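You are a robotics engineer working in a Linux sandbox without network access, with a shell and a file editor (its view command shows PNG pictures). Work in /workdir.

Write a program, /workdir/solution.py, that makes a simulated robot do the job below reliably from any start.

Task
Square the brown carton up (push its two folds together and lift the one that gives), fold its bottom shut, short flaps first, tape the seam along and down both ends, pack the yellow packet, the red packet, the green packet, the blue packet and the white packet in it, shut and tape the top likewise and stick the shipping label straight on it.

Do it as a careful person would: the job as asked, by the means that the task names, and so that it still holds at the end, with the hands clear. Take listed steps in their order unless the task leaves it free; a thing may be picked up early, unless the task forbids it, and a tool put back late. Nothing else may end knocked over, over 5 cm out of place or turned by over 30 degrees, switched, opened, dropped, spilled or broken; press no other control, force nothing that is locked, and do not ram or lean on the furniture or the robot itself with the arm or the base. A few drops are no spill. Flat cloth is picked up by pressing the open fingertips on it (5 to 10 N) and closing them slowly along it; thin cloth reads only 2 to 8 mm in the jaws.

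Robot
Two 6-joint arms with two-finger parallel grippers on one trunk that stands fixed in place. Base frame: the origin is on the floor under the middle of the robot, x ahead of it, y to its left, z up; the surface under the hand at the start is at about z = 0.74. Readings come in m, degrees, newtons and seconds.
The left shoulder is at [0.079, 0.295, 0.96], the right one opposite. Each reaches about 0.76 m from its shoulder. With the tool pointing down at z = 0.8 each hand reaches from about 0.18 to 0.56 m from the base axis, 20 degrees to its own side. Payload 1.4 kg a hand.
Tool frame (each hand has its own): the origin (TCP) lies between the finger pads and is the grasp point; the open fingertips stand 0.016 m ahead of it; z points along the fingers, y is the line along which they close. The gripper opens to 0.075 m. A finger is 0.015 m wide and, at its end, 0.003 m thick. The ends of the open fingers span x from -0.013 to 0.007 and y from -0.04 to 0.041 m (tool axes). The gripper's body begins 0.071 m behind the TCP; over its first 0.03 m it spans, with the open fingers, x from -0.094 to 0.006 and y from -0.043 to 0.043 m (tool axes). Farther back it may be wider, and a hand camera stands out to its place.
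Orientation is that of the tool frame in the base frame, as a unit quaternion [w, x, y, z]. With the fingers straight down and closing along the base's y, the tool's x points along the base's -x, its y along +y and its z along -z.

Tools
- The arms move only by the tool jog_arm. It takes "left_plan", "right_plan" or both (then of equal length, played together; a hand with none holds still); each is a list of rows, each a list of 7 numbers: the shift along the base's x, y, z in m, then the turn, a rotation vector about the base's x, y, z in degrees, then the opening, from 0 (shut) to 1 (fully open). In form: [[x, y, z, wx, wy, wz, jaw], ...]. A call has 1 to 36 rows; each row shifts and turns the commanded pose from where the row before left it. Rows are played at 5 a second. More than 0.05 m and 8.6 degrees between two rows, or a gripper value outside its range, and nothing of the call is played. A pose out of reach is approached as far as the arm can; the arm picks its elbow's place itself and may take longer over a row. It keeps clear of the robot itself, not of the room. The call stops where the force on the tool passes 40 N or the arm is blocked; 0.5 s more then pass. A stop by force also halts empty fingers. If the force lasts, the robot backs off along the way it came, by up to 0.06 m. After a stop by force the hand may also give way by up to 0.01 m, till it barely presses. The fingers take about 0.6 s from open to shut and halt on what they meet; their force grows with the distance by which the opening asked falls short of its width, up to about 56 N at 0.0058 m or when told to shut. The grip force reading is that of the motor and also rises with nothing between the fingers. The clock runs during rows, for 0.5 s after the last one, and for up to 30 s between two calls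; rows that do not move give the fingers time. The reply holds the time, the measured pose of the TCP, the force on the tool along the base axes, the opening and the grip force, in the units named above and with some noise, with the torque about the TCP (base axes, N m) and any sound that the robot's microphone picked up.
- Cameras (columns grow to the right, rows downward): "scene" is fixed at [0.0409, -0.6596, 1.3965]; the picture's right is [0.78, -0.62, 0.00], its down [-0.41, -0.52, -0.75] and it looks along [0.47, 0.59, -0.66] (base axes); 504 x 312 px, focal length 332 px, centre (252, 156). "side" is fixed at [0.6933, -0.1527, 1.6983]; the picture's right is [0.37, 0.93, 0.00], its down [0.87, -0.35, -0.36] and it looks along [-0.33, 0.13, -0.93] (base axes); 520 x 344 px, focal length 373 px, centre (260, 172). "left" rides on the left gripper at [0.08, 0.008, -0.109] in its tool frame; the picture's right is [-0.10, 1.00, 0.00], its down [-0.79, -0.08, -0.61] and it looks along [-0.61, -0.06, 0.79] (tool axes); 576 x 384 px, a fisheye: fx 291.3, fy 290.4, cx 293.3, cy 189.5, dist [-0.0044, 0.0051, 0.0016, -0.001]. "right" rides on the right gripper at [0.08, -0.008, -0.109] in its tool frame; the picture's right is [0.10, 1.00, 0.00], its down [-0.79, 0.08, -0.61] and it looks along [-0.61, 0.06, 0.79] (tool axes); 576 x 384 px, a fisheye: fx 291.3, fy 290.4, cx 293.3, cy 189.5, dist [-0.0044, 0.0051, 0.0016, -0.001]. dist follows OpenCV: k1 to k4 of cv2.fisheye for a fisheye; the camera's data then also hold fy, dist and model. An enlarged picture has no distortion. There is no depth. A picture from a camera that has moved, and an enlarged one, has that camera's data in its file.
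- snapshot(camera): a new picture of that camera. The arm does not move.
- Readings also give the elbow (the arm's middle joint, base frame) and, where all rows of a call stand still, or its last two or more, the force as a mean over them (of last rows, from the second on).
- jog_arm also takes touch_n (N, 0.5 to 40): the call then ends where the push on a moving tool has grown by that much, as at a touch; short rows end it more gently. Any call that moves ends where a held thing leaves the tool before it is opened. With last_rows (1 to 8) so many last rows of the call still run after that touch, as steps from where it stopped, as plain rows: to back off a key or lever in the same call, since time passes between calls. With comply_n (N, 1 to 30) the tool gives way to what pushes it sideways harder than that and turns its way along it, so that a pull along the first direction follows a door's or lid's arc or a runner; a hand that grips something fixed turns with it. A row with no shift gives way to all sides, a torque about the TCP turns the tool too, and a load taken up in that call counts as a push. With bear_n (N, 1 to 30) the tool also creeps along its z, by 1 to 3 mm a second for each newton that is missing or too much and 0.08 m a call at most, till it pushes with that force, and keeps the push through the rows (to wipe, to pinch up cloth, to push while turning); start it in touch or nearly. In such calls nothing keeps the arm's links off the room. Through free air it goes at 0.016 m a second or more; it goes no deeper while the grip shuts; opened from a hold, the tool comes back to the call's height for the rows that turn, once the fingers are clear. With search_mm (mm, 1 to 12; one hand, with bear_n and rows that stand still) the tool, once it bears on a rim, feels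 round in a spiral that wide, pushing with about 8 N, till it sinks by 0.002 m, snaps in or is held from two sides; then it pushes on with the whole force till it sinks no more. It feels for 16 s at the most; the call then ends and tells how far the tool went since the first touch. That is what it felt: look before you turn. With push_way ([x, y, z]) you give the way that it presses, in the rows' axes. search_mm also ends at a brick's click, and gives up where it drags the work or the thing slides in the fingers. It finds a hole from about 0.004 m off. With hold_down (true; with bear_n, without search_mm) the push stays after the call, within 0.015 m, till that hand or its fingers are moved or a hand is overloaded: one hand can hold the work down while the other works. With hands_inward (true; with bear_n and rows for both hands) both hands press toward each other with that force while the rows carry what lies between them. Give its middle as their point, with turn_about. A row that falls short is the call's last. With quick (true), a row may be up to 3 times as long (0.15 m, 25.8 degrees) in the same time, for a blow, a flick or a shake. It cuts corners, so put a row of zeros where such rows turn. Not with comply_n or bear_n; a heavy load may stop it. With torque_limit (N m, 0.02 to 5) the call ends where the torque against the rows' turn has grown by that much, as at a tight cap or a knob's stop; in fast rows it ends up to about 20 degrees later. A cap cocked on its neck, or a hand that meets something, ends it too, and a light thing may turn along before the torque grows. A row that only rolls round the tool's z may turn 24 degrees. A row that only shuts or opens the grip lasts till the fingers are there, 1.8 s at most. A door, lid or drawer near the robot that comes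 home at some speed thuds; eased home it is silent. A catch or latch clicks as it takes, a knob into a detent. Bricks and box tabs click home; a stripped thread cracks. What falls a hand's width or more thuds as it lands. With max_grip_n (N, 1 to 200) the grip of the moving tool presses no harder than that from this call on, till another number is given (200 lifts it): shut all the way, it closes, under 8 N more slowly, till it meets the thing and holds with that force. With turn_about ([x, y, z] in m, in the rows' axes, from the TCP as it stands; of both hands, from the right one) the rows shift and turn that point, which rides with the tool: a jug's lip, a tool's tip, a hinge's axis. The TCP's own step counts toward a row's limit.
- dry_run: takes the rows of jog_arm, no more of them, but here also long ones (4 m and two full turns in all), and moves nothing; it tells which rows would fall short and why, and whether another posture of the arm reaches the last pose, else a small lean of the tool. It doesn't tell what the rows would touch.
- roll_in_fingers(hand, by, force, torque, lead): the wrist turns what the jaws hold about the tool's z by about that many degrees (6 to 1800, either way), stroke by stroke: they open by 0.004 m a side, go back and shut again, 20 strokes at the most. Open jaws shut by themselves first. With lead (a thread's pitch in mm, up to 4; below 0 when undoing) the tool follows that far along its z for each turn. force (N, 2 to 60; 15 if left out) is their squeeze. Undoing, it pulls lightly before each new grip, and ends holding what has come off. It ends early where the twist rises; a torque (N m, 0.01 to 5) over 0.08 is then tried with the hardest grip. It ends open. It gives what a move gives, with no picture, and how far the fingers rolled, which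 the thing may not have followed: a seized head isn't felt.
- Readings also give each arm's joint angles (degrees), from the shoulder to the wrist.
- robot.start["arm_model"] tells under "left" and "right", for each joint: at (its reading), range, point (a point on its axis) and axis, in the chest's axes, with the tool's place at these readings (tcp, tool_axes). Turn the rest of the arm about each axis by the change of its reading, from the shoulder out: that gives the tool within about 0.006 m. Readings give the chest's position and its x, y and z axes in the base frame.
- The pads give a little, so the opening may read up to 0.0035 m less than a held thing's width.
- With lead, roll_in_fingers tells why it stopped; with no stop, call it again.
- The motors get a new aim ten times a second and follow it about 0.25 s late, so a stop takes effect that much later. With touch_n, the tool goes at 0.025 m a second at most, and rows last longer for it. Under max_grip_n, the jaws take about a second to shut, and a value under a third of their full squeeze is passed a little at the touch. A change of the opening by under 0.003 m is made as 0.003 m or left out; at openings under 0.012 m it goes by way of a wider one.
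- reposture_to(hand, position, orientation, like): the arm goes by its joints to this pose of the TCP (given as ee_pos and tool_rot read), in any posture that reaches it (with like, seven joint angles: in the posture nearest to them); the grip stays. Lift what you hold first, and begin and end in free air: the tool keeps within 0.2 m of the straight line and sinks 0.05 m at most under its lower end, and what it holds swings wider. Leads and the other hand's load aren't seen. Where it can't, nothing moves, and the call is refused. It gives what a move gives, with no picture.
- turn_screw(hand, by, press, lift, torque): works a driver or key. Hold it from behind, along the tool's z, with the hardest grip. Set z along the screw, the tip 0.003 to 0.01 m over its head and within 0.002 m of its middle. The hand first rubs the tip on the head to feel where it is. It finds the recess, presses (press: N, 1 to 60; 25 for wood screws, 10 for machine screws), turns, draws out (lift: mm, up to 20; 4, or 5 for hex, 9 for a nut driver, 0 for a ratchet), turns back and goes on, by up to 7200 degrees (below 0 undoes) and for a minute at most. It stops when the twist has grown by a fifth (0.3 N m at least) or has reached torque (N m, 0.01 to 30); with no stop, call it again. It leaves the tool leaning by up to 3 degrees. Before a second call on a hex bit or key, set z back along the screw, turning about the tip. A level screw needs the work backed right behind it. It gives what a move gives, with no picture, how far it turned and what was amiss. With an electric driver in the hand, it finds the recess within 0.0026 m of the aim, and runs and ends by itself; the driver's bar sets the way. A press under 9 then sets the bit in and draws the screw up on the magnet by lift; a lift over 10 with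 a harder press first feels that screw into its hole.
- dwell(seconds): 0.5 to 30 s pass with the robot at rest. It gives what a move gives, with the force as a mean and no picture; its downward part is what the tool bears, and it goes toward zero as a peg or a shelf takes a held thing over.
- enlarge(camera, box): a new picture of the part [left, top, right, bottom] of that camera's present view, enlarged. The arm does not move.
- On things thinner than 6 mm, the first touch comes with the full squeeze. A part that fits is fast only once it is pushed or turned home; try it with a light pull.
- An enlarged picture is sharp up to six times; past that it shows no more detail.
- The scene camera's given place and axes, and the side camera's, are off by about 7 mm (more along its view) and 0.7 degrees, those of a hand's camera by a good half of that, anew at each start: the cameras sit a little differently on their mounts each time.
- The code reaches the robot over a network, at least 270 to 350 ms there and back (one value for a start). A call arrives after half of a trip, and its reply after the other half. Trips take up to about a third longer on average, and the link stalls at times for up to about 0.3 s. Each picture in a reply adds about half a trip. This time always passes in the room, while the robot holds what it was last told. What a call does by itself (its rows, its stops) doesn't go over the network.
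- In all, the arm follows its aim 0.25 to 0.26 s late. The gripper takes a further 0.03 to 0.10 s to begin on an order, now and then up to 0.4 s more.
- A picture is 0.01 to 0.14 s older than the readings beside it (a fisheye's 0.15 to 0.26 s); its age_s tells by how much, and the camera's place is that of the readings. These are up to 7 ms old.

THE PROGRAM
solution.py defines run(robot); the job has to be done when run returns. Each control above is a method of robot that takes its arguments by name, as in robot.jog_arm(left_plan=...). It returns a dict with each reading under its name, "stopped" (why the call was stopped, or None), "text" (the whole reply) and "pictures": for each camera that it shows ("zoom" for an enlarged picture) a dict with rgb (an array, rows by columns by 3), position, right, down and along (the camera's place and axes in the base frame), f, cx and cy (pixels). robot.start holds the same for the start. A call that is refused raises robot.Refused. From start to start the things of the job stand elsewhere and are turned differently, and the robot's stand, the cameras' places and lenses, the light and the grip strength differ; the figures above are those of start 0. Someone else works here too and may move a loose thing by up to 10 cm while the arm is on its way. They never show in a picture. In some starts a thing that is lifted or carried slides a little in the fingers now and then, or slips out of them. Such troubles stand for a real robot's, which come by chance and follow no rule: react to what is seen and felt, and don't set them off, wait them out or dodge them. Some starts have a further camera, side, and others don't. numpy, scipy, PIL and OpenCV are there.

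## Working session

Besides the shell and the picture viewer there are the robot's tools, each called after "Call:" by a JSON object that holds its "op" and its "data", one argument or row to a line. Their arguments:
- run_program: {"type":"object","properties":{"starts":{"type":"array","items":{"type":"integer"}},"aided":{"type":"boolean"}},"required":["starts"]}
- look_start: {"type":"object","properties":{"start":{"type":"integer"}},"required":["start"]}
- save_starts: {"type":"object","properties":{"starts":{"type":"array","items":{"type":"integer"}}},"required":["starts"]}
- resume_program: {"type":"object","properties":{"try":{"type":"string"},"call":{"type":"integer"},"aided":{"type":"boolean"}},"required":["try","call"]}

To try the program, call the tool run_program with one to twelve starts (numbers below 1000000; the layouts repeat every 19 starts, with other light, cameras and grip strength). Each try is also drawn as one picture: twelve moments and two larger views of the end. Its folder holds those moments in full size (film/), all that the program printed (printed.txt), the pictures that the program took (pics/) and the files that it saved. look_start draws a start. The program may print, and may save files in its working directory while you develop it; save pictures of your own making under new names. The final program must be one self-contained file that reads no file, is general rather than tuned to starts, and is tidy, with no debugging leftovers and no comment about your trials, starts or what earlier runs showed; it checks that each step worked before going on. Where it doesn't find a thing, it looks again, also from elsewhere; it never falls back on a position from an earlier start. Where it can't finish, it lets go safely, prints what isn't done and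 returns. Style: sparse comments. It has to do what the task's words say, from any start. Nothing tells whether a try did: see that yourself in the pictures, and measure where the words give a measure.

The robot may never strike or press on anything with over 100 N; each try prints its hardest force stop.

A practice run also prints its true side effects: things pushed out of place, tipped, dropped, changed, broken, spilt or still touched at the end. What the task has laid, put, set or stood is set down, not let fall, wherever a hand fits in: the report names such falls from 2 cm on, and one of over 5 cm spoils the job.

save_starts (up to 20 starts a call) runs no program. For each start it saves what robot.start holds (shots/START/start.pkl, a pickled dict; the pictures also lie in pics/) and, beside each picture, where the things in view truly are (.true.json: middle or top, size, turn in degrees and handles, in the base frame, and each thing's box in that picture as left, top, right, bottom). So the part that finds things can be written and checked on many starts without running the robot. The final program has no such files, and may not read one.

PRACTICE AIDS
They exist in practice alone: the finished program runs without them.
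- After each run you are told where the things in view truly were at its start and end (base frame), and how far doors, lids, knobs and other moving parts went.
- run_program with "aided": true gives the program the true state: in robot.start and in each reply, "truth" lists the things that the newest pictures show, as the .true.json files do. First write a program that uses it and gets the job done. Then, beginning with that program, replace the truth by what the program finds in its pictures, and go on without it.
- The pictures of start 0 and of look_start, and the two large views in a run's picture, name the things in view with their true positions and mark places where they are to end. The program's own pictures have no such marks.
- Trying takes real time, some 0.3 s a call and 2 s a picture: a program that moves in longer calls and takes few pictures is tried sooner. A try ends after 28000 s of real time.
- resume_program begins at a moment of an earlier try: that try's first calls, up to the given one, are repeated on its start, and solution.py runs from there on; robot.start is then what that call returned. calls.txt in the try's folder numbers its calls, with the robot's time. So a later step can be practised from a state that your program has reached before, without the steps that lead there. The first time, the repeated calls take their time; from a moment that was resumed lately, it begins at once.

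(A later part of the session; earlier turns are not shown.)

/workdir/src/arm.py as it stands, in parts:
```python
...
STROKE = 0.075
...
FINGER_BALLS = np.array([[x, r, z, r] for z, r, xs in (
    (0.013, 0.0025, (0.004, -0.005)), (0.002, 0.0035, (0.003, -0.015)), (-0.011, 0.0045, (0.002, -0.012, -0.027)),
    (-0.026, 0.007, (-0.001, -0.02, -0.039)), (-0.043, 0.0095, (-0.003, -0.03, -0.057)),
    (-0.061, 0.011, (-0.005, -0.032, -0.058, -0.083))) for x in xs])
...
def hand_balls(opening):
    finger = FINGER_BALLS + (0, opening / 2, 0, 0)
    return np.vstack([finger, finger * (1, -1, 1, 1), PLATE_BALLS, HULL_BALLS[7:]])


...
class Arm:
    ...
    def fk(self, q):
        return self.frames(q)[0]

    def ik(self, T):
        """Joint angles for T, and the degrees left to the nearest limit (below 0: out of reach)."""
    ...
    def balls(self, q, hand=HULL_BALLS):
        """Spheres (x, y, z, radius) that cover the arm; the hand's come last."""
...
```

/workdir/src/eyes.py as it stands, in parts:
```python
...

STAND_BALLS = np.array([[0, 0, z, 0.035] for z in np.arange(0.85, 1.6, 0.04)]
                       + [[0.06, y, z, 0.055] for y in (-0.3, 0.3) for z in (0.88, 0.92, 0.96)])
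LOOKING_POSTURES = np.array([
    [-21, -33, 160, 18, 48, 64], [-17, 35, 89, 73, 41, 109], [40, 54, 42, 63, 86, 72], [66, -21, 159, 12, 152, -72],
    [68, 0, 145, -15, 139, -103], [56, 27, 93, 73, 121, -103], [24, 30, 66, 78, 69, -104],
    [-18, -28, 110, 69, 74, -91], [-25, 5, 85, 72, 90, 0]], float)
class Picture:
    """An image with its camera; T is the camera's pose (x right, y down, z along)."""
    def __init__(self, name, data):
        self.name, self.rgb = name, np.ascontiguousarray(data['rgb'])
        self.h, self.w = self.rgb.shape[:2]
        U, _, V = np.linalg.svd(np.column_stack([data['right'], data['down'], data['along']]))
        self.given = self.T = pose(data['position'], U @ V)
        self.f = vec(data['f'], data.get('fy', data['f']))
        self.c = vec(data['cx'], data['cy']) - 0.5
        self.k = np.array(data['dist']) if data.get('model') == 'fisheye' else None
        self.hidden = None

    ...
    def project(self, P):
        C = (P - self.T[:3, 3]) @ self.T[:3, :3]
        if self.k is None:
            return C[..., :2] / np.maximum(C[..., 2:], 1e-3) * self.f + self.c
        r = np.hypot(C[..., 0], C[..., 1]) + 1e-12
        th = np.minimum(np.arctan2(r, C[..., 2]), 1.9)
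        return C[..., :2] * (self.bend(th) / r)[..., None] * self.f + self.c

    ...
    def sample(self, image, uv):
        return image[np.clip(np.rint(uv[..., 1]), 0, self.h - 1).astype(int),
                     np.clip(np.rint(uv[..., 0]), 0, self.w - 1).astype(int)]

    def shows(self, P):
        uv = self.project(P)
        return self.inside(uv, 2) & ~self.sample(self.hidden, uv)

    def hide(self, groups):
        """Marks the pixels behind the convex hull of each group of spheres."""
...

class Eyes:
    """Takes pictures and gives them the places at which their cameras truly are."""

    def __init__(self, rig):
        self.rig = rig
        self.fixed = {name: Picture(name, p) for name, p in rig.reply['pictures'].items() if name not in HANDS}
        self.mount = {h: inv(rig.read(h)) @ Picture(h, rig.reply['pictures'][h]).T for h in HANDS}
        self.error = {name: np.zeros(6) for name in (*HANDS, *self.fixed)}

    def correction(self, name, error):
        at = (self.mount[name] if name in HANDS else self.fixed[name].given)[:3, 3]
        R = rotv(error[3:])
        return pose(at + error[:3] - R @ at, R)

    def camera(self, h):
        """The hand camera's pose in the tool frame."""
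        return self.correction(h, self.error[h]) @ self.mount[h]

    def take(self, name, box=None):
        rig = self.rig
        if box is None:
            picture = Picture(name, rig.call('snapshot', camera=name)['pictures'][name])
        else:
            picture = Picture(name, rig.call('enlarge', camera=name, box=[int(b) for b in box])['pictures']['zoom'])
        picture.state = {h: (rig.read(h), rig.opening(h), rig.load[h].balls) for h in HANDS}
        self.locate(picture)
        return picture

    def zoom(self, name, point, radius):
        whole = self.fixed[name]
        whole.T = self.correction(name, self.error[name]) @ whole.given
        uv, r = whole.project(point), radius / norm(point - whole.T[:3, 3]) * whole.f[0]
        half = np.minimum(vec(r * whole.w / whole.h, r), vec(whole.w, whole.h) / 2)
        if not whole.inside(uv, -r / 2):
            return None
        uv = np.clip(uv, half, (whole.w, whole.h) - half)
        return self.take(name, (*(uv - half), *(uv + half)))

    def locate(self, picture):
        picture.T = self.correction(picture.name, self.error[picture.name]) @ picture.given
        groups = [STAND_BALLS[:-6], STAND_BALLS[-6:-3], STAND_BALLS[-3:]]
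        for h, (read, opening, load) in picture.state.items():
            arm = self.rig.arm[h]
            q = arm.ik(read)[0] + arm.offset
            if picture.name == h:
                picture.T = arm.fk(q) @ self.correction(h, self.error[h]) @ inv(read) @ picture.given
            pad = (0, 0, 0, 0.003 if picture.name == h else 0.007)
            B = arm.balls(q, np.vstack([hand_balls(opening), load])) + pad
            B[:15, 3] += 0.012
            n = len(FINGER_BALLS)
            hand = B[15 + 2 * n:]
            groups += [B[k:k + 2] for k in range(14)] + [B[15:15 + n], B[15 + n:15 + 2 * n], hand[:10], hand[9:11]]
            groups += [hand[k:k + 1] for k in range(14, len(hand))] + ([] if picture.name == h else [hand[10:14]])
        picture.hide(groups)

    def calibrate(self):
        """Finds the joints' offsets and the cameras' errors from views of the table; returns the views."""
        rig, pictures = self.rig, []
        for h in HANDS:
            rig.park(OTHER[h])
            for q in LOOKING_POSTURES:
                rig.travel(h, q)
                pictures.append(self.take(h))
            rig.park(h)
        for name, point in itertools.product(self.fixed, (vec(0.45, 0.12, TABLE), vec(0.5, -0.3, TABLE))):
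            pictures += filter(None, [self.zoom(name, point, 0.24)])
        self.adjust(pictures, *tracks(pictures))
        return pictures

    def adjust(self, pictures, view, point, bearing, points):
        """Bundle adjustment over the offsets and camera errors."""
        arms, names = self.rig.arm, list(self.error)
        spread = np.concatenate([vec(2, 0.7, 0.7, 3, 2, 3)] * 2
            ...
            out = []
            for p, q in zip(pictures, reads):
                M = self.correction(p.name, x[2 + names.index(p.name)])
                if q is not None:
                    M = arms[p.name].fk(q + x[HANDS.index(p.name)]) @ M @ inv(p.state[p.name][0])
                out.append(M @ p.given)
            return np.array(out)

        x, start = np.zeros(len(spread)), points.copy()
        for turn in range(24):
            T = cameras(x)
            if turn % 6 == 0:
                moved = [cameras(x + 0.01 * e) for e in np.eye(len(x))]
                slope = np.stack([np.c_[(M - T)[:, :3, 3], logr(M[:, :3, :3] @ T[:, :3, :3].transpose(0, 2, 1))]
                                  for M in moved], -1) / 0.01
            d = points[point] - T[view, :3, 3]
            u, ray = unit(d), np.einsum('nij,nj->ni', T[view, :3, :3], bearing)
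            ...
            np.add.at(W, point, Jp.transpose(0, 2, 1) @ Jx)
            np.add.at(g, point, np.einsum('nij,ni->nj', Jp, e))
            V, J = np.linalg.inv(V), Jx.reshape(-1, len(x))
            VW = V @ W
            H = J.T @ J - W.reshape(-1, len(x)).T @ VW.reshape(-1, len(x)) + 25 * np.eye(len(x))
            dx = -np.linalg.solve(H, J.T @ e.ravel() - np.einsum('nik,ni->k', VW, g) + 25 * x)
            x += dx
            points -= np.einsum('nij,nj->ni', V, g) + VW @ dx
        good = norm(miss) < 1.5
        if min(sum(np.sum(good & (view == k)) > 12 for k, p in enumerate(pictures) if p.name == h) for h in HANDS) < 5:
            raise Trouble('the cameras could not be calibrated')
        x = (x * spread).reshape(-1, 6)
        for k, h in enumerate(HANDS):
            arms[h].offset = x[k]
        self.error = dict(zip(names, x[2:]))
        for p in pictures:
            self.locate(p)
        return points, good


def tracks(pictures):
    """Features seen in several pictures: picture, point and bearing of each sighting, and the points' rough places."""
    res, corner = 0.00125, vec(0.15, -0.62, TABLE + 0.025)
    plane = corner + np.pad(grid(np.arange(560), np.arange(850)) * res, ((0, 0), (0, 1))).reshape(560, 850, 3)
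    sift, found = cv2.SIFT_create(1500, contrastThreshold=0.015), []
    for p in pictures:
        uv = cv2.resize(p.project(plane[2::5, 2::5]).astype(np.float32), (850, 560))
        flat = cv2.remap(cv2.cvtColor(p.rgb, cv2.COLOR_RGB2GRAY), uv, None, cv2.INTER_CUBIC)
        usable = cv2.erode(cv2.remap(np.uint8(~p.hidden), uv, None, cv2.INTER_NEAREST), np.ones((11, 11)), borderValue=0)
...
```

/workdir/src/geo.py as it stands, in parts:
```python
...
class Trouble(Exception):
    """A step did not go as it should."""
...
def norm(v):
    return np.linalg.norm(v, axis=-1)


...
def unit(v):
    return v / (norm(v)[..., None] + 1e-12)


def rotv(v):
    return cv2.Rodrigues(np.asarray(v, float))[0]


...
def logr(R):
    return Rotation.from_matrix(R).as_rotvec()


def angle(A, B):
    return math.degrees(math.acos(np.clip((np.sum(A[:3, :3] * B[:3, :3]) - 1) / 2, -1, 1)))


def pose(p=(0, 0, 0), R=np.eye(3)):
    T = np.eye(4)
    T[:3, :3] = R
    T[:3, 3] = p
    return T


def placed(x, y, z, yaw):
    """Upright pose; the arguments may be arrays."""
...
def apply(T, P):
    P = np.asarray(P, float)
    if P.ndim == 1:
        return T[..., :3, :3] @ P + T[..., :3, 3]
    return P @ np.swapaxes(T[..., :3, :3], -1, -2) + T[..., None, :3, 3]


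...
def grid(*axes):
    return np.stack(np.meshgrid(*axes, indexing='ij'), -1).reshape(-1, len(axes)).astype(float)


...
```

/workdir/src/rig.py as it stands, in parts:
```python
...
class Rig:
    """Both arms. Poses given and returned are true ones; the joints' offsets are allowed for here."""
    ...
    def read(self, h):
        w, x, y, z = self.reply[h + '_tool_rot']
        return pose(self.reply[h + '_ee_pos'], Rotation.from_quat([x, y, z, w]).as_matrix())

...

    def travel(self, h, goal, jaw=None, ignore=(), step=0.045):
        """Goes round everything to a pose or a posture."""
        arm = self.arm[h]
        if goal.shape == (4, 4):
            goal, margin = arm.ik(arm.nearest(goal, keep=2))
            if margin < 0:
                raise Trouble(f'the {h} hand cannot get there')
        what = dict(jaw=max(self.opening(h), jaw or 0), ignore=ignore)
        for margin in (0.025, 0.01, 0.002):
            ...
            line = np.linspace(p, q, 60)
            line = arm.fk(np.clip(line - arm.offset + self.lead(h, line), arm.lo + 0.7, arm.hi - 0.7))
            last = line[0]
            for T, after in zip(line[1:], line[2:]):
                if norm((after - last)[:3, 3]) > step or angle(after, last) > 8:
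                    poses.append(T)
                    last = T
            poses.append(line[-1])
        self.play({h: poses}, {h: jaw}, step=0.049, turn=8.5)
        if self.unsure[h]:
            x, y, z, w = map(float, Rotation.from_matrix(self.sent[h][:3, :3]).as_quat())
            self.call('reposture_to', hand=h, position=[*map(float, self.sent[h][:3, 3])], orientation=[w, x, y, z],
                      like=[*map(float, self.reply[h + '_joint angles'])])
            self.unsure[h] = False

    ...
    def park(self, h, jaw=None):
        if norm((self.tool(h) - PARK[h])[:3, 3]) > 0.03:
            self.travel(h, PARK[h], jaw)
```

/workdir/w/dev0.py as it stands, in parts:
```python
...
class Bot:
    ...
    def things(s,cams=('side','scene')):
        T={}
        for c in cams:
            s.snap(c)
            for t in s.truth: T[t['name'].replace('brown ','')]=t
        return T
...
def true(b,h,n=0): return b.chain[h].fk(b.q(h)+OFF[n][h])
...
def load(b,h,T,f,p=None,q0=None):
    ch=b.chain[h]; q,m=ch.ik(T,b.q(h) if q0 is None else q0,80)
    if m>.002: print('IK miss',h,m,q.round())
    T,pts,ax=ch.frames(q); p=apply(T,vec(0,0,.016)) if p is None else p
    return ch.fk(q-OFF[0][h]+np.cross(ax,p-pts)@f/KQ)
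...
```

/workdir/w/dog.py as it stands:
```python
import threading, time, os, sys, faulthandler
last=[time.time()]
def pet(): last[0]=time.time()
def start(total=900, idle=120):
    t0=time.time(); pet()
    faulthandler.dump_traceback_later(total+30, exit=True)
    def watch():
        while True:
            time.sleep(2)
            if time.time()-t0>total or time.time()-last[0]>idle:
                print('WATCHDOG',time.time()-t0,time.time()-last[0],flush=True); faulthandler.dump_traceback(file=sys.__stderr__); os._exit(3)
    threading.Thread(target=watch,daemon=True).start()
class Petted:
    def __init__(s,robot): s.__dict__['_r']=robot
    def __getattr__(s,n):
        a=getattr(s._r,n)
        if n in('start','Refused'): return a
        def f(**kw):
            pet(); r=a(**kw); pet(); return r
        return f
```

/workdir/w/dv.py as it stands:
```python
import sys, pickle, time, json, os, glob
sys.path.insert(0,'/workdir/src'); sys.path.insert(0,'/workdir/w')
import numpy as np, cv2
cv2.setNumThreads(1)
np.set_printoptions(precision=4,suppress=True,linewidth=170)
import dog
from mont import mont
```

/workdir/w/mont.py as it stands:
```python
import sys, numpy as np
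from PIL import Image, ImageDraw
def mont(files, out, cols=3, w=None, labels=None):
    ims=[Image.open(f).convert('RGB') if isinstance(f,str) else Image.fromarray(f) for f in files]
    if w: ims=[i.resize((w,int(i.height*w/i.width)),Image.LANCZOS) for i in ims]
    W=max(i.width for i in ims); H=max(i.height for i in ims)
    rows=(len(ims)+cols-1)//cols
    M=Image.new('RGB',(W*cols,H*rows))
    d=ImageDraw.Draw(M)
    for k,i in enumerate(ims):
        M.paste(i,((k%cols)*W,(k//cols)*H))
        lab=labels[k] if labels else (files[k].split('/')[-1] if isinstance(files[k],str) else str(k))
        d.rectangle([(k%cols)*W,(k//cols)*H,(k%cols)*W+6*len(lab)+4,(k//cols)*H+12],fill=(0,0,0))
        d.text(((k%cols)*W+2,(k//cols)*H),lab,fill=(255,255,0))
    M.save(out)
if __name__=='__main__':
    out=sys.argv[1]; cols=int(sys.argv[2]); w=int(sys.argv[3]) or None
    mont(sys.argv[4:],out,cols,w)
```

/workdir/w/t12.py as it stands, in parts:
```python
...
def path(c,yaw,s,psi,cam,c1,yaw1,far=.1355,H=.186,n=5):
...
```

View /workdir/w/a.png

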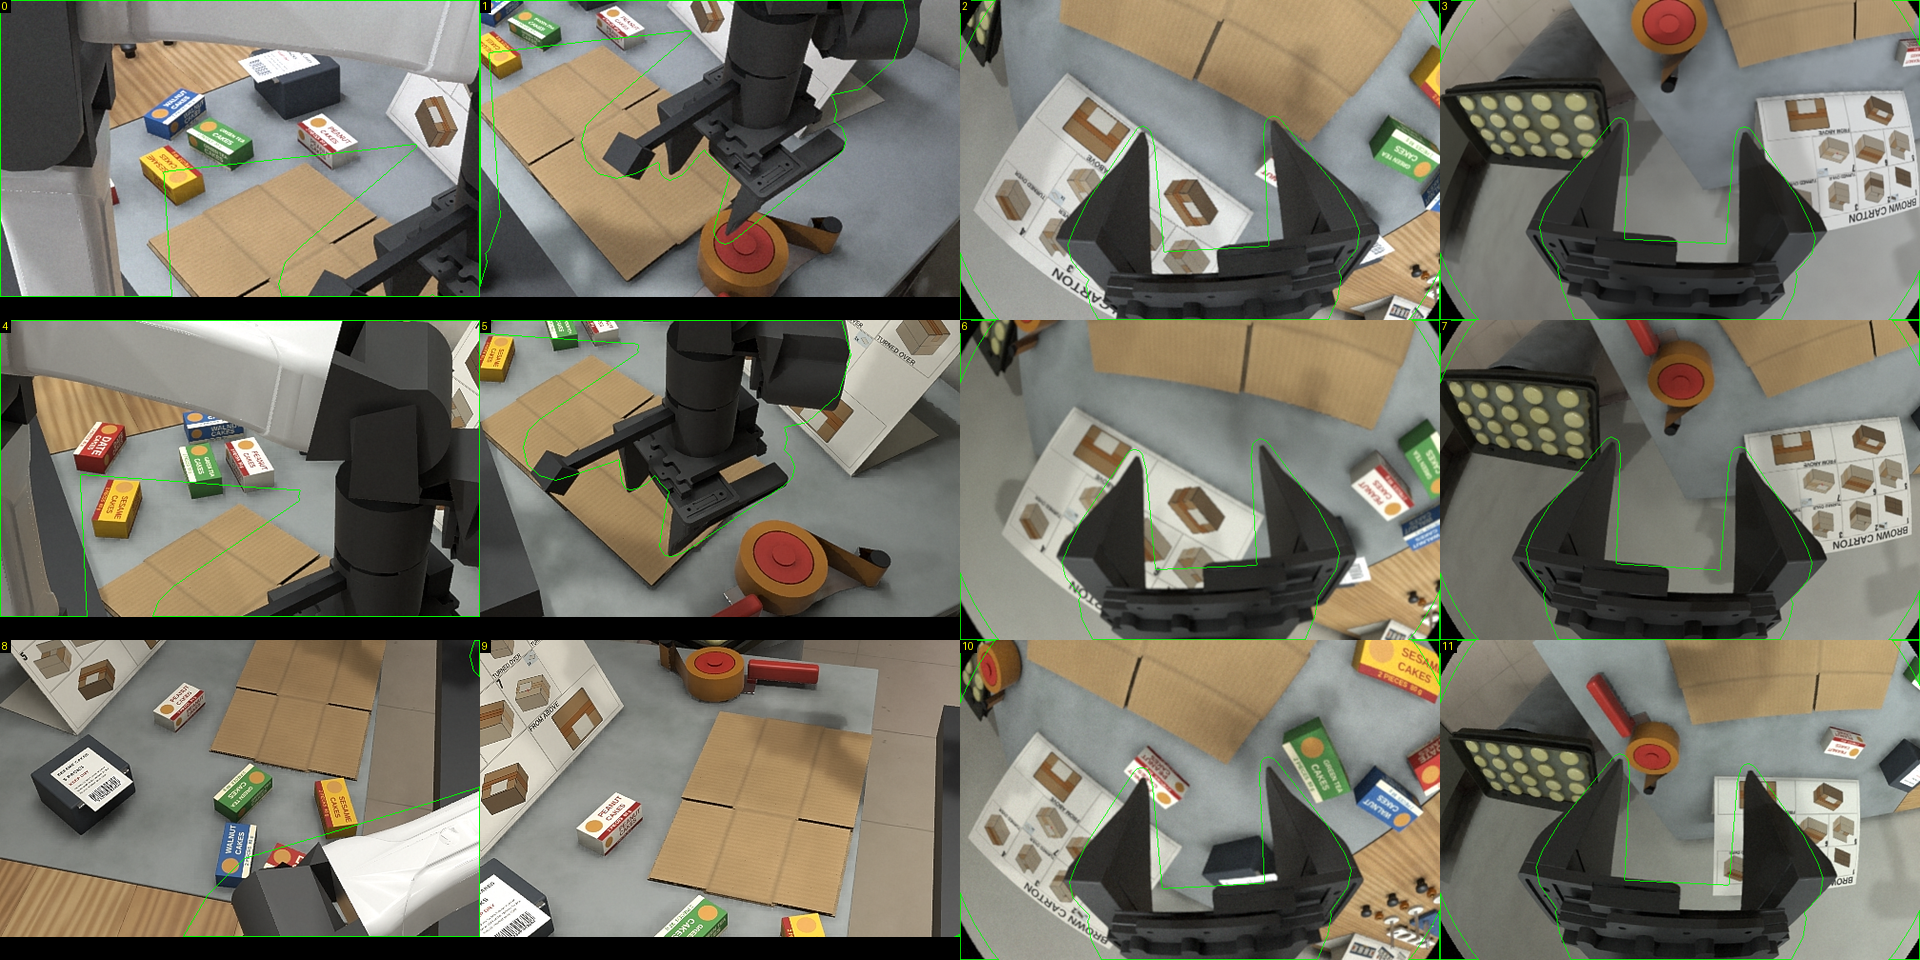

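```bash
cd /workdir/w
cat > tr.py <<'E'
from dv import *
def truth(n):
    T={}
    for c in ('side','scene','left','right'):
        for t in json.load(open(f'/workdir/shots/{n%19}/pics/000_{c}.true.json'))['things']: T[t['name']]=t
    return T
E
cat > t25.py <<'E'
from tr import *
from eyes import *
ims=[]
for n in (0,107,5):
    rig,E,P=pickle.load(open(f'../runs/060_start{n}/state.pkl','rb')); T=truth(n)
    for h in HANDS:
        Q=[p for p in P if p.name==h]; G=np.c_[grid(np.arange(.3,.6,.01),np.arange(-.55,.15,.01)),np.full(2100,TABLE)]
        C=[p.sample(p.rgb,p.project(G))[p.shows(G)].astype(float)+4 for p in Q]
        out=[]
        for c in C:
            sat=np.log(c.max(1)/c.min(1)); m=(sat<.3)&(c.mean(1)>60)&(c.mean(1)<200); out.append(np.median(c[m],0) if m.sum()>20 else vec(0,0,0))
        print(n,h,np.array(out).astype(int).tolist())
        W=np.median(out,0)
        for p in (Q[0],Q[3],Q[6]):
            L=np.log((cv2.GaussianBlur(p.rgb,(0,0),.8)+4.)/W); a=L[...,0]-L[...,1]; b=L[...,2]-L[...,1]; l=L[...,1]
            pl=np.zeros((384,384,3),np.uint8); m=~p.hidden
            pl[np.clip(192+b[m]*-130,0,383).astype(int),np.clip(150+a[m]*130,0,383).astype(int)]=p.rgb[m]
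            for k in np.arange(-1,1.6,.5): pl[int(192+k*130)%384,::6]=255; pl[::6,int(150+k*130)%384]=255
            if p is Q[3] or p is Q[6] and h=='left' and 0: ims+=[p.rgb,pl]
mont(ims,'a.png',4,440)
E
python3 t25.py
```

```text
0 left [[156, 162, 163], [167, 176, 178], [143, 150, 152], [139, 144, 144], [160, 168, 170], [159, 167, 170], [146, 153, 155], [141, 146, 146], [148, 155, 157]]
0 right [[140, 146, 149], [132, 138, 143], [133, 140, 144], [146, 151, 154], [154, 161, 166], [148, 153, 155], [170, 175, 179], [160, 166, 169], [128, 135, 138]]
107 left [[165, 173, 169], [161, 168, 165], [130, 137, 133], [158, 164, 162], [158, 166, 163], [168, 176, 173], [159, 166, 162], [167, 174, 171], [156, 163, 160]]
107 right [[140, 145, 143], [148, 155, 153], [126, 132, 129], [139, 145, 142], [149, 155, 153], [140, 145, 143], [148, 154, 152], [149, 155, 153], [139, 145, 142]]
5 left [[159, 166, 164], [170, 177, 174], [146, 152, 148], [152, 158, 155], [157, 164, 161], [155, 162, 160], [151, 157, 154], [153, 156, 153], [160, 168, 165]]
5 right [[149, 154, 152], [147, 156, 154], [117, 125, 122], [144, 151, 149], [147, 157, 155], [147, 156, 154], [141, 150, 148], [143, 153, 151], [146, 156, 152]]
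```

View /workdir/w/a.png

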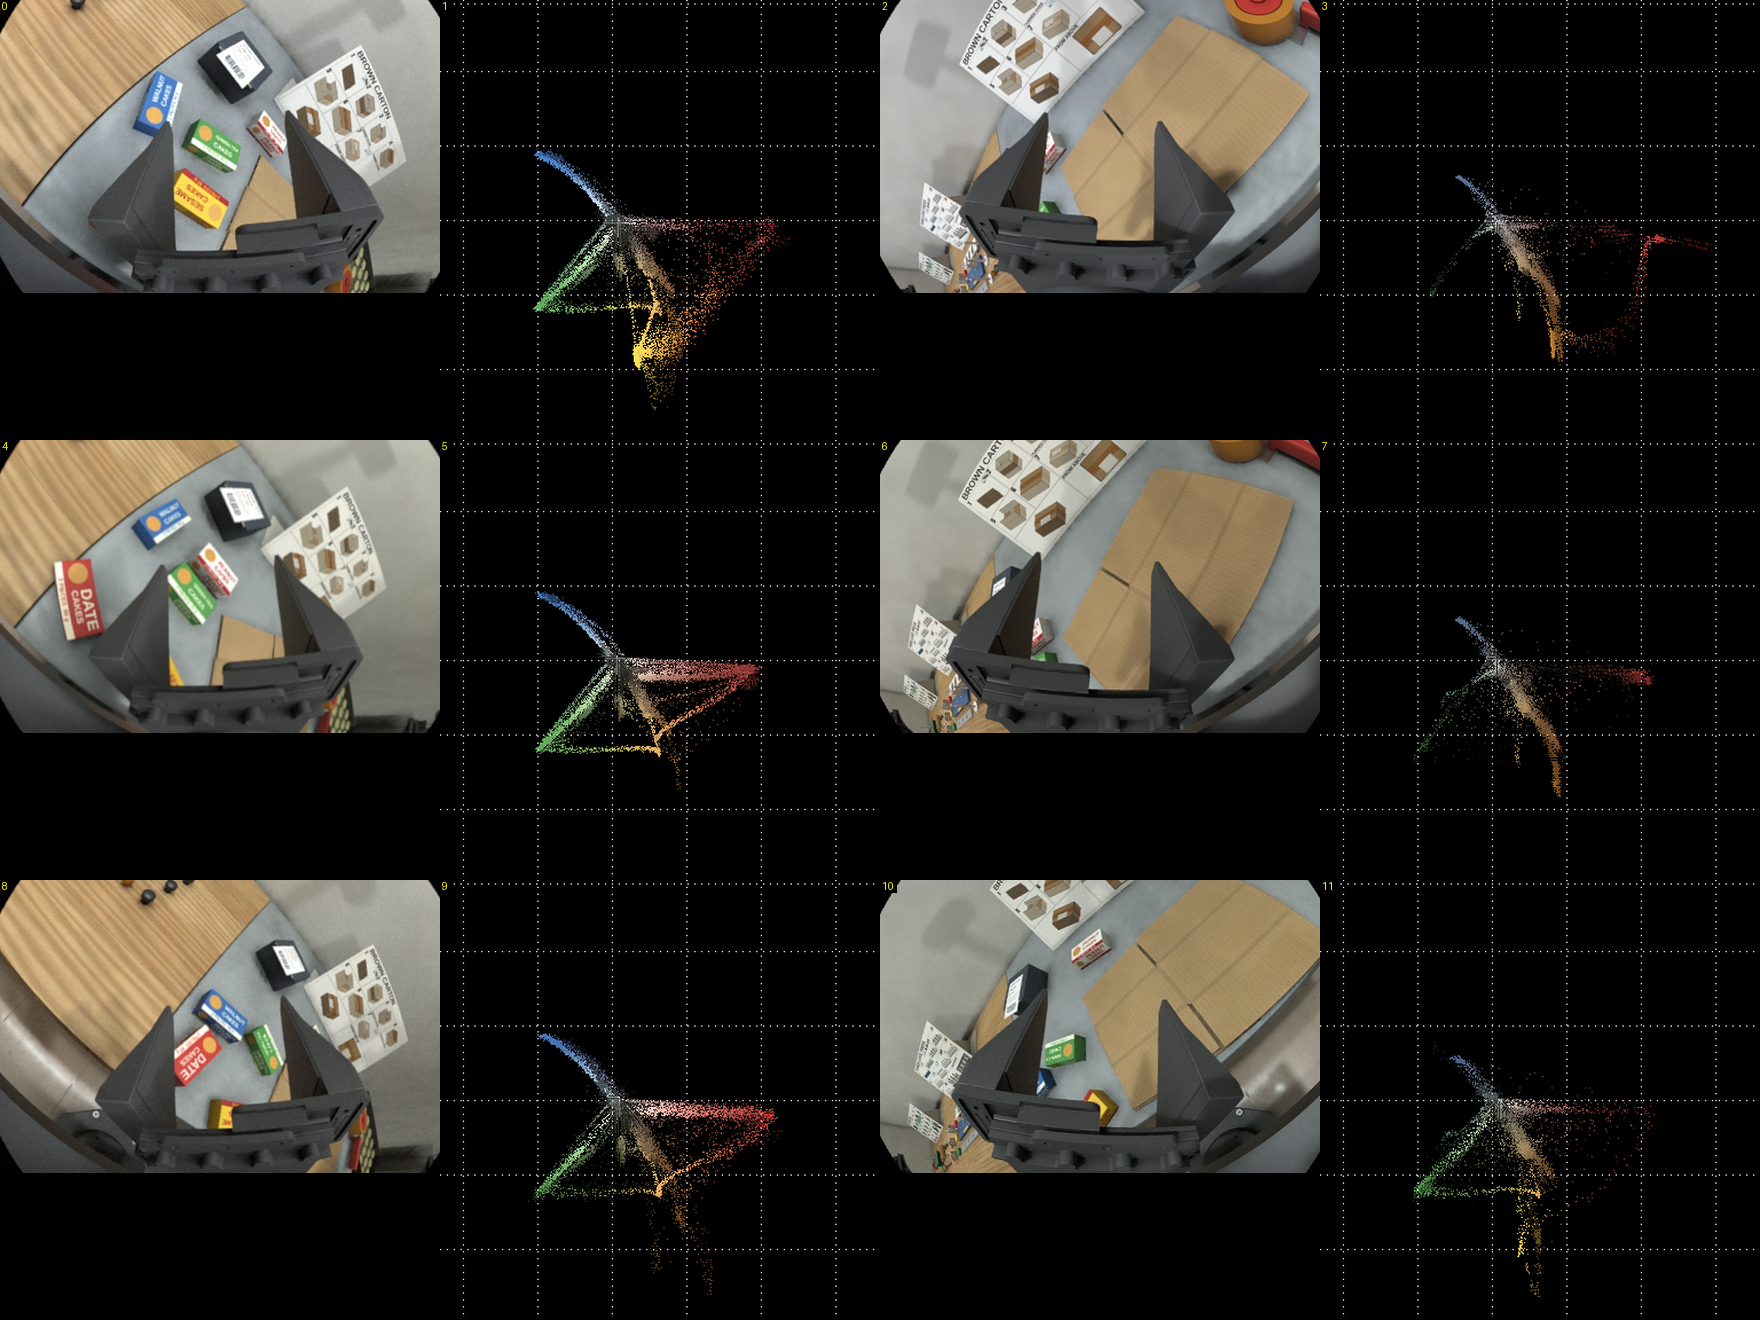

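```bash
cd /workdir/w; cat > t26.py <<'E'
from tr import *
from eyes import *
def flat(P,T,w,h,res):
    G=grid(np.arange(h/2,-h/2,-res),np.arange(-w/2,w/2,res))[:,::-1]; n=len(np.arange(-w/2,w/2,res)); W=apply(T,np.c_[G,0*G[:,0]])
    S=[]
    for p in P:
        if p.name not in HANDS or norm(p.T[:3,3]-T[:3,3])>.55: continue
        uv=p.project(W).astype(np.float32); v=cv2.remap(p.rgb,uv.reshape(-1,n,2),None,1).astype(float); v[~p.shows(W).reshape(-1,n)]=np.nan; S.append(v)
    im=np.nan_to_num(np.nanmedian(S,0)).astype(np.uint8)
    k=int(round(.01/res)); cy,cx=im.shape[0]//2,n//2
    im[cy%k::k,cx%k::k]=(255,0,255); im[cy-1:cy+2,cx-1:cx+2]=(0,255,255); return im
import warnings; warnings.simplefilter('ignore')
ims=[]
for n in (0,5):
    rig,E,P=pickle.load(open(f'../runs/060_start{n}/state.pkl','rb')); T=truth(n)
    for c in('yellow','red','green','blue','white'):
        t=T[c+' packet']; ims.append(flat(P,placed(*t['centre'][:2],.774,t['yaw']),.14,.1,.0004))
    t=T['shipping label']; ims.append(flat(P,placed(*t['centre'][:2],.815,t['yaw']),.2,.2,.0005))
    g={0:(.34,-.472,5),5:(.527,-.588,3)}[n]; ims.append(flat(P,placed(*g[:2],.796,g[2]),.35,.2,.001))
    t=T['brown carton']; ims.append(flat(P,placed(*t['centre'][:2],.75,t['yaw'])@pose((.085,0,0)),.46,.34,.00125))
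print({k:v for k,v in truth(0).items() if 'label' in k})
mont(ims,'a.png',4)
E
python3 t26.py
```

```text
{'shipping label': {'name': 'shipping label', 'centre': [0.582, 0.194, 0.815], 'size': [0.076, 0.114, 0.0], 'yaw': -97.0, 'tilt': 0, 'foot_top_z': [0.814, 0.816], 'box': [445, 245, 460, 256]}, 'label feeder': {'name': 'label feeder', 'centre': [0.608, 0.191, 0.777], 'size': [0.12, 0.118, 0.075], 'yaw': -97.0, 'tilt': 0, 'foot_top_z': [0.74, 0.815], 'box': [429, 229, 461, 263]}}
```

View /workdir/w/a.png

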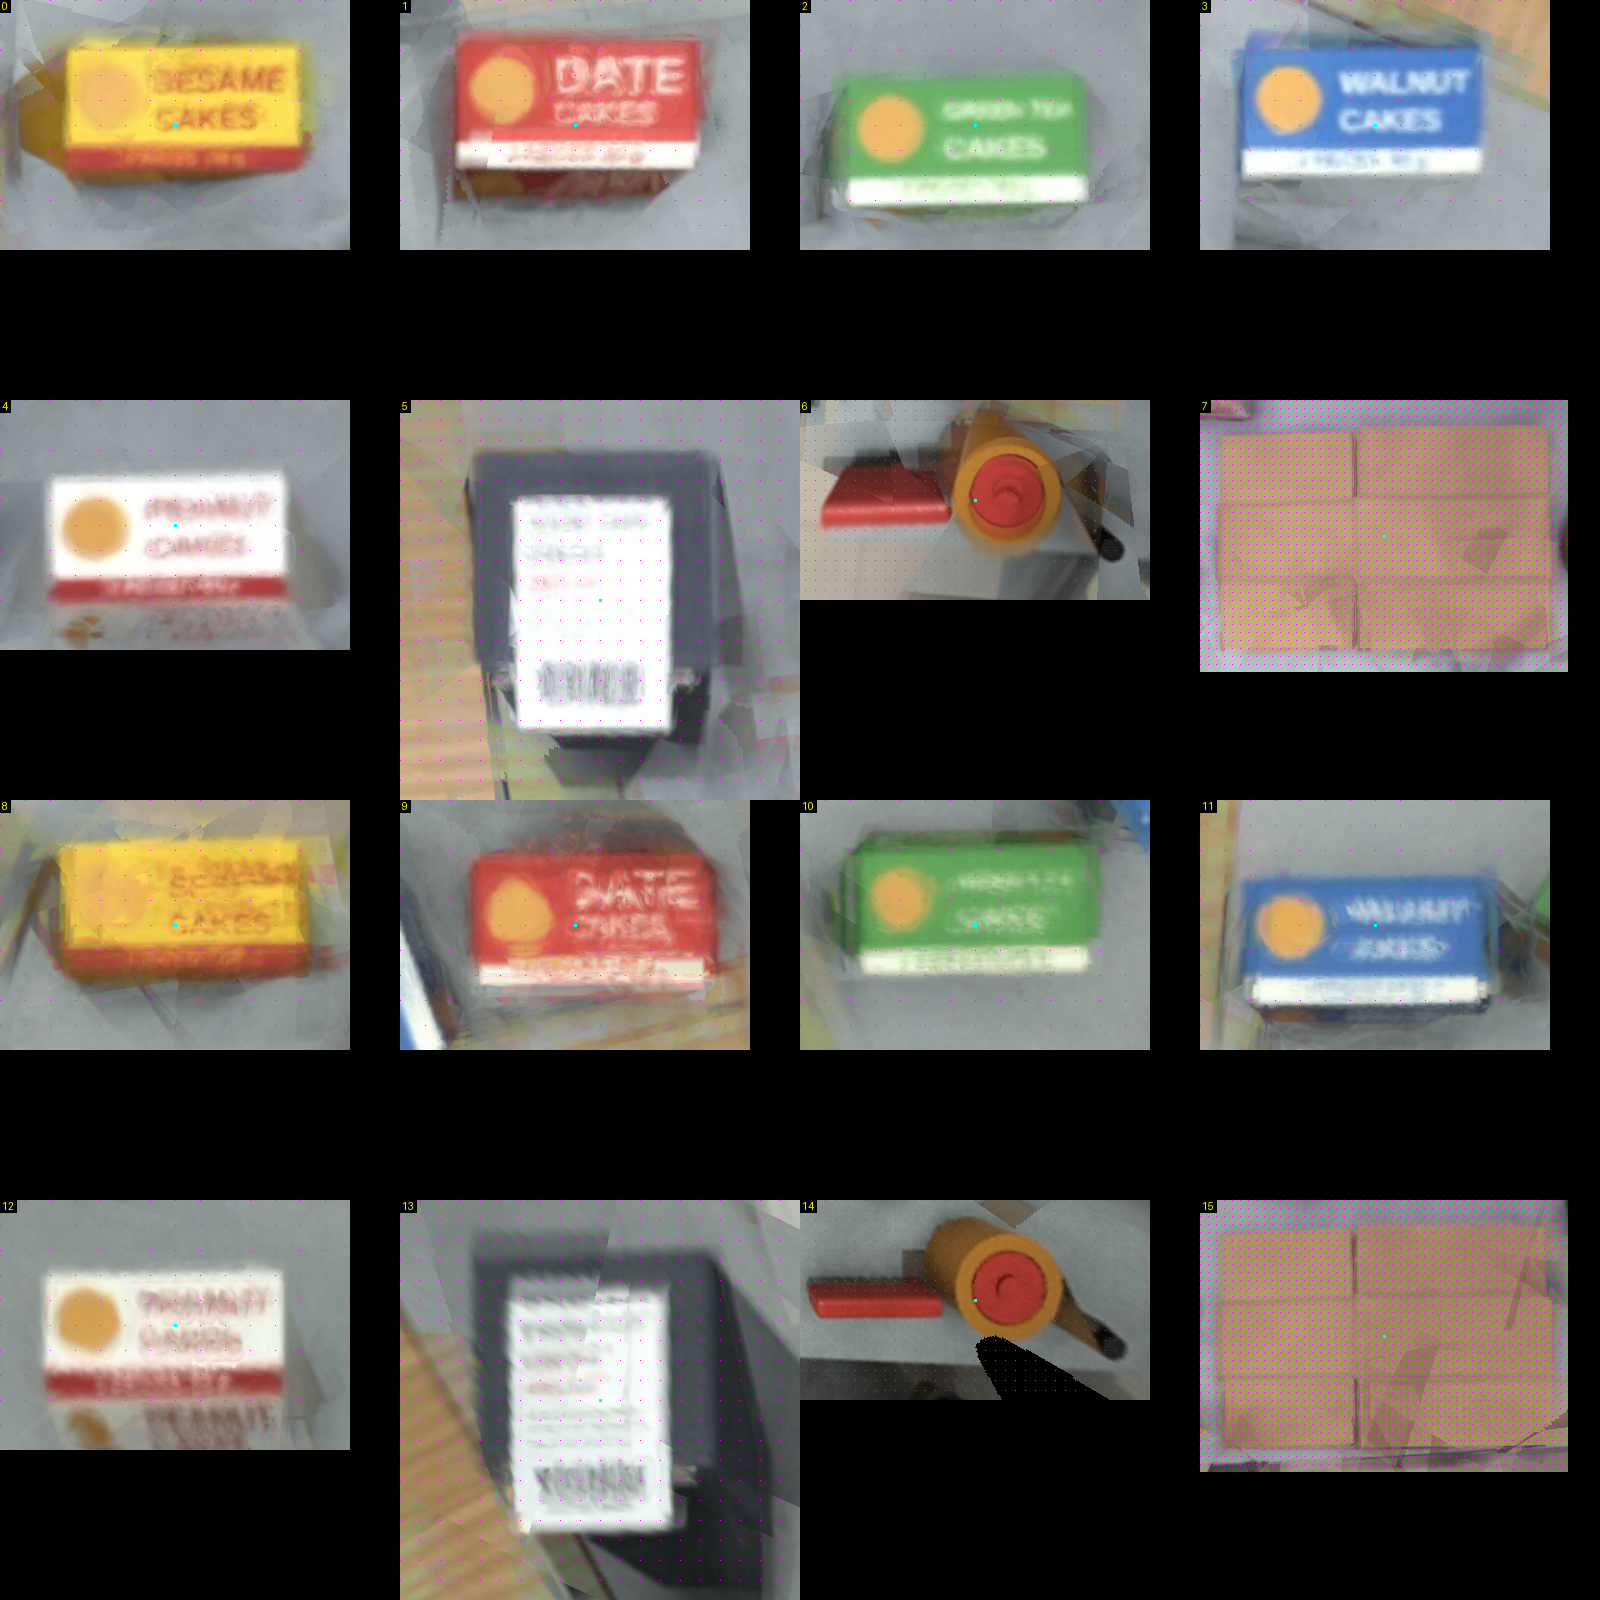

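```bash
cd /workdir/w; cat > t27.py <<'E'
from tr import *
from eyes import *
for n in (0,107,5):
    rig,E,P=pickle.load(open(f'../runs/060_start{n}/state.pkl','rb')); T=truth(n); P=P[:18]
    for h in HANDS: rig.arm[h].offset*=0
    E.error={k:v*0 for k,v in E.error.items()}
    for p in P: E.locate(p)
    view,point,bearing,pts=tracks(P); pts,good=E.adjust(P,view,point,bearing,pts)
    TT=np.array([p.T for p in P]); u=unit(pts[point]-TT[view,:3,3]); loc=np.einsum('nji,nj->ni',TT[view,:3,:3],u); e=(loc-bearing)[:,:2]*300
    print(n,'points',len(pts),'per view',np.bincount(view,minlength=18).tolist()); print('   good',np.bincount(view[good],minlength=18).tolist())
    print('   med',[round(float(np.median(norm(e[view==k]))),1) if (view==k).any() else 0 for k in range(18)])
    both=[len({v//9 for v in view[point==i]})==2 for i in range(len(pts))]; print('   shared',sum(both))
    for name in [c+' packet' for c in('yellow','red','green','blue','white')]+['shipping label']:
        t=T[name]; d=apply(inv(placed(*t['centre'][:2],t['foot_top_z'][1],t['yaw'])),pts); m=(abs(d[:,:2])<np.array(t['size'][:2])/2-.006).all(1)&(abs(d[:,2])<.015)
        if m.any(): print('    ',name,m.sum(),'dz %.1f'%(np.median(d[m,2])*1000),end='')
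    print()
E
python3 t27.py
```

```text
0 points 313 per view [125, 74, 57, 112, 132, 70, 65, 96, 109, 32, 30, 55, 19, 81, 75, 62, 38, 29]
   good [115, 51, 24, 92, 95, 6, 45, 87, 93, 27, 4, 22, 18, 69, 38, 46, 25, 1]
   med [0.3, 0.8, 1.6, 0.3, 0.4, 4.0, 0.7, 0.5, 0.3, 0.3, 2.1, 1.9, 0.2, 0.3, 1.1, 0.6, 0.4, 2.4]
   shared 185
     yellow packet 27 dz 2.3     red packet 18 dz 1.9     green packet 44 dz 2.3     blue packet 33 dz 0.7     white packet 23 dz 0.7     shipping label 8 dz -2.1
107 points 293 per view [109, 82, 90, 119, 121, 102, 74, 74, 81, 32, 33, 50, 32, 93, 62, 77, 49, 21]
   good [94, 50, 75, 88, 70, 18, 58, 46, 41, 14, 9, 44, 13, 66, 24, 62, 28, 19]
   med [0.5, 1.0, 0.6, 0.7, 1.1, 3.6, 0.3, 1.1, 1.2, 2.3, 5.4, 0.4, 1.8, 0.8, 5.1, 0.3, 1.4, 0.3]
   shared 180
     yellow packet 8 dz 7.3     red packet 19 dz -2.5     green packet 30 dz 3.4     blue packet 20 dz 0.8     white packet 49 dz 1.9     shipping label 15 dz -1.8
5 points 355 per view [88, 62, 116, 113, 164, 104, 98, 81, 87, 37, 59, 74, 55, 140, 62, 101, 52, 30]
   good [64, 51, 105, 86, 58, 38, 85, 34, 50, 13, 23, 20, 40, 120, 8, 87, 36, 25]
   med [0.4, 0.3, 0.3, 0.4, 2.5, 2.1, 0.4, 1.8, 0.8, 2.0, 2.0, 2.9, 0.7, 0.5, 4.7, 0.5, 1.1, 0.5]
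   shared 255
     yellow packet 10 dz 6.8     red packet 44 dz 6.1     green packet 41 dz 4.6     blue packet 41 dz 4.8     white packet 25 dz 2.9     shipping label 6 dz -2.7
```

```bash
cd /workdir; python3 - <<'E'
s=open('src/eyes.py').read()
a=s.index('class Eyes:'); b=s.index('        x, start = np.zeros(len(spread))')
s=s[:a]+'''class Eyes:
    """Takes pictures with the hand cameras and gives them the places from which they were truly taken."""

    def __init__(self, rig):
        self.rig = rig
        self.mount = {h: inv(rig.read(h)) @ Picture(h, rig.reply['pictures'][h]).T for h in HANDS}
        self.grey = {h: None for h in HANDS}

    def take(self, h):
        rig = self.rig
        for _ in range(4):
            before = rig.read(h)
            picture = Picture(h, rig.call('snapshot', camera=h)['pictures'][h])
            if angle(before, rig.read(h)) < 0.12 and norm((before - rig.read(h))[:3, 3]) < 0.0005:
                break
        picture.state = {k: (rig.arm[k].ik(rig.read(k))[0], rig.opening(k), rig.load[k].balls) for k in HANDS}
        self.locate(picture)
        return picture

    def locate(self, picture):
        groups, n = [], len(FINGER_BALLS)
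        for h, (q, opening, load) in picture.state.items():
            arm, own = self.rig.arm[h], picture.name == h
            if own:
                picture.T = arm.fk(q + arm.offset) @ self.mount[h]
            B = arm.balls(q + arm.offset, np.vstack([hand_balls(opening), load])) + (0, 0, 0, 0.003 if own else 0.008)
            hand = B[15 + 2 * n:]
            groups += [B[k:k + 2] for k in range(14)] + [B[15:15 + n], B[15 + n:15 + 2 * n], hand[:10], hand[9:11]]
            groups += [hand[k:k + 1] for k in range(15, len(hand))] + ([] if own else [hand[10:15]])
        picture.hide(groups)
        picture.grey = self.grey[picture.name]

    def calibrate(self):
        """Finds the joints' offsets and the cameras' mounts from views of the table; returns views and seen points."""
        rig, pictures = self.rig, []
        for h in HANDS:
            rig.park(OTHER[h])
            for q in LOOKING_POSTURES:
                rig.travel(h, q, STROKE, hold=2)
                pictures.append(self.take(h))
        points = self.adjust(pictures, *tracks(pictures))
        table = np.pad(grid(np.arange(0.3, 0.6, 0.01), np.arange(-0.55, 0.15, 0.01)), ((0, 0), (0, 1))) + Z * TABLE
        for h in HANDS:
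            seen = np.vstack([p.sample(p.rgb, p.project(table))[p.shows(table)] for p in pictures if p.name == h]) + 4.0
            seen = seen[(seen.mean(1) > 70) & (seen.mean(1) < 205)]
            warmth = seen[:, 0] / seen[:, 2]
            self.grey[h] = np.median(seen[np.abs(warmth / np.percentile(warmth, 20) - 1) < 0.06], 0)
        for p in pictures:
            self.locate(p)
        return pictures, points

    def adjust(self, pictures, view, point, bearing, points):
        """Bundle adjustment over the offsets and the mounts."""
        arms = self.rig.arm
        spread = np.tile([2, 0.5, 0.5, 3, 2, 3, 0.004, 0.004, 0.006, 0.007, 0.007, 0.007], 2)

        def model(x):
            x = (x * spread).reshape(2, 12)
            return {h: (x[k, :6], self.mount[h] @ pose(x[k, 6:9], rotv(x[k, 9:]))) for k, h in enumerate(HANDS)}

        def cameras(x):
            M = model(x)
            return np.array([arms[p.name].fk(p.state[p.name][0] + M[p.name][0]) @ M[p.name][1] for p in pictures])

'''+s[b:]
a=s.index('        good = norm(miss) < 1.5'); b=s.index('def tracks')
s=s[:a]+'''        good = norm(miss) < 1.5
        if min(sum(np.sum(good & (view == k)) > 12 for k, p in enumerate(pictures) if p.name == h) for h in HANDS) < 5:
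            raise Trouble('the cameras could not be calibrated')
        for h, (offset, mount) in model(x).items():
            arms[h].offset, self.mount[h] = offset, mount
        for p in pictures:
            self.locate(p)
        return points[np.bincount(point, good) >= 3]


'''+s[b:]
a=s.index('STAND_BALLS'); b=s.index('LOOKING_POSTURES'); s=s[:a]+s[b:]
s=s.replace("self.given = self.T = pose","self.T = pose").replace("self.hidden = None","self.hidden = self.grey = self.state = None")
open('src/eyes.py','w').write(s)
s=open('src/rig.py').read()
s=s.replace("ignore=(), step=0.045):","ignore=(), step=0.045, hold=0):").replace("step=0.049, turn=8.5)","step=0.049, turn=8.5, hold=hold)")
open('src/rig.py','w').write(s)
E
cat > solution.py <<'E'
import sys; sys.path.insert(0,'/workdir/w')
from dv import *
import eyes
from eyes import *
def run(robot):
    sys.stdout=open('log.txt','w',buffering=1); dog.start(900,300); robot=dog.Petted(robot)
    rig=Rig(robot); E=Eyes(rig); M=dict(E.mount)
    rig.things['unknown']=[Box(pose((.65,0,TABLE)),(1,2,.2)),Box(pose((.8,0,.9)),(.44,2,.6))]
    call=rig.call
    def c2(name,**a):
        b={h:rig.read(h) for h in HANDS}; r=call(name,**a)
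        if name=='snapshot': h=a['camera']; print(h[0],'%.2f/%.1f'%(angle(b[h],rig.read(h)),1000*norm((b[h]-rig.read(h))[:3,3])),end=' ')
        return r
    rig.call=c2
    P,pts=E.calibrate(); print('t',rig.reply['time_s']); del rig.call
    for h in HANDS: D=inv(M[h])@E.mount[h]; print(h,rig.arm[h].offset.round(2),(D[:3,3]*1000).round(1),np.degrees(logr(D[:3,:3])).round(2),E.grey[h])
    rig.reply.pop('pictures',None); rig.robot=None; pickle.dump((rig,E,P,M,pts),open('state.pkl','wb')); rig.robot=robot
E
cd w; python3 - <<'E'
s=open('t27.py').read()
s=s.replace("for n in (0,107,5):","for d in sorted(glob.glob('../runs/%s_*'%sys.argv[1])):\n    n=int(d.split('start')[1])").replace("rig,E,P=pickle.load(open(f'../runs/060_start{n}/state.pkl','rb'))","rig,E,P,M,_=pickle.load(open(d+'/state.pkl','rb'))").replace("E.error={k:v*0 for k,v in E.error.items()}","E.mount=dict(M)").replace("pts,good=E.adjust(P,view,point,bearing,pts)","E.adjust(P,view,point,bearing,pts)").replace("; print('   good',np.bincount(view[good],minlength=18).tolist())","")
open('t27.py','w').write(s)
E
```

```text
(no output)
```

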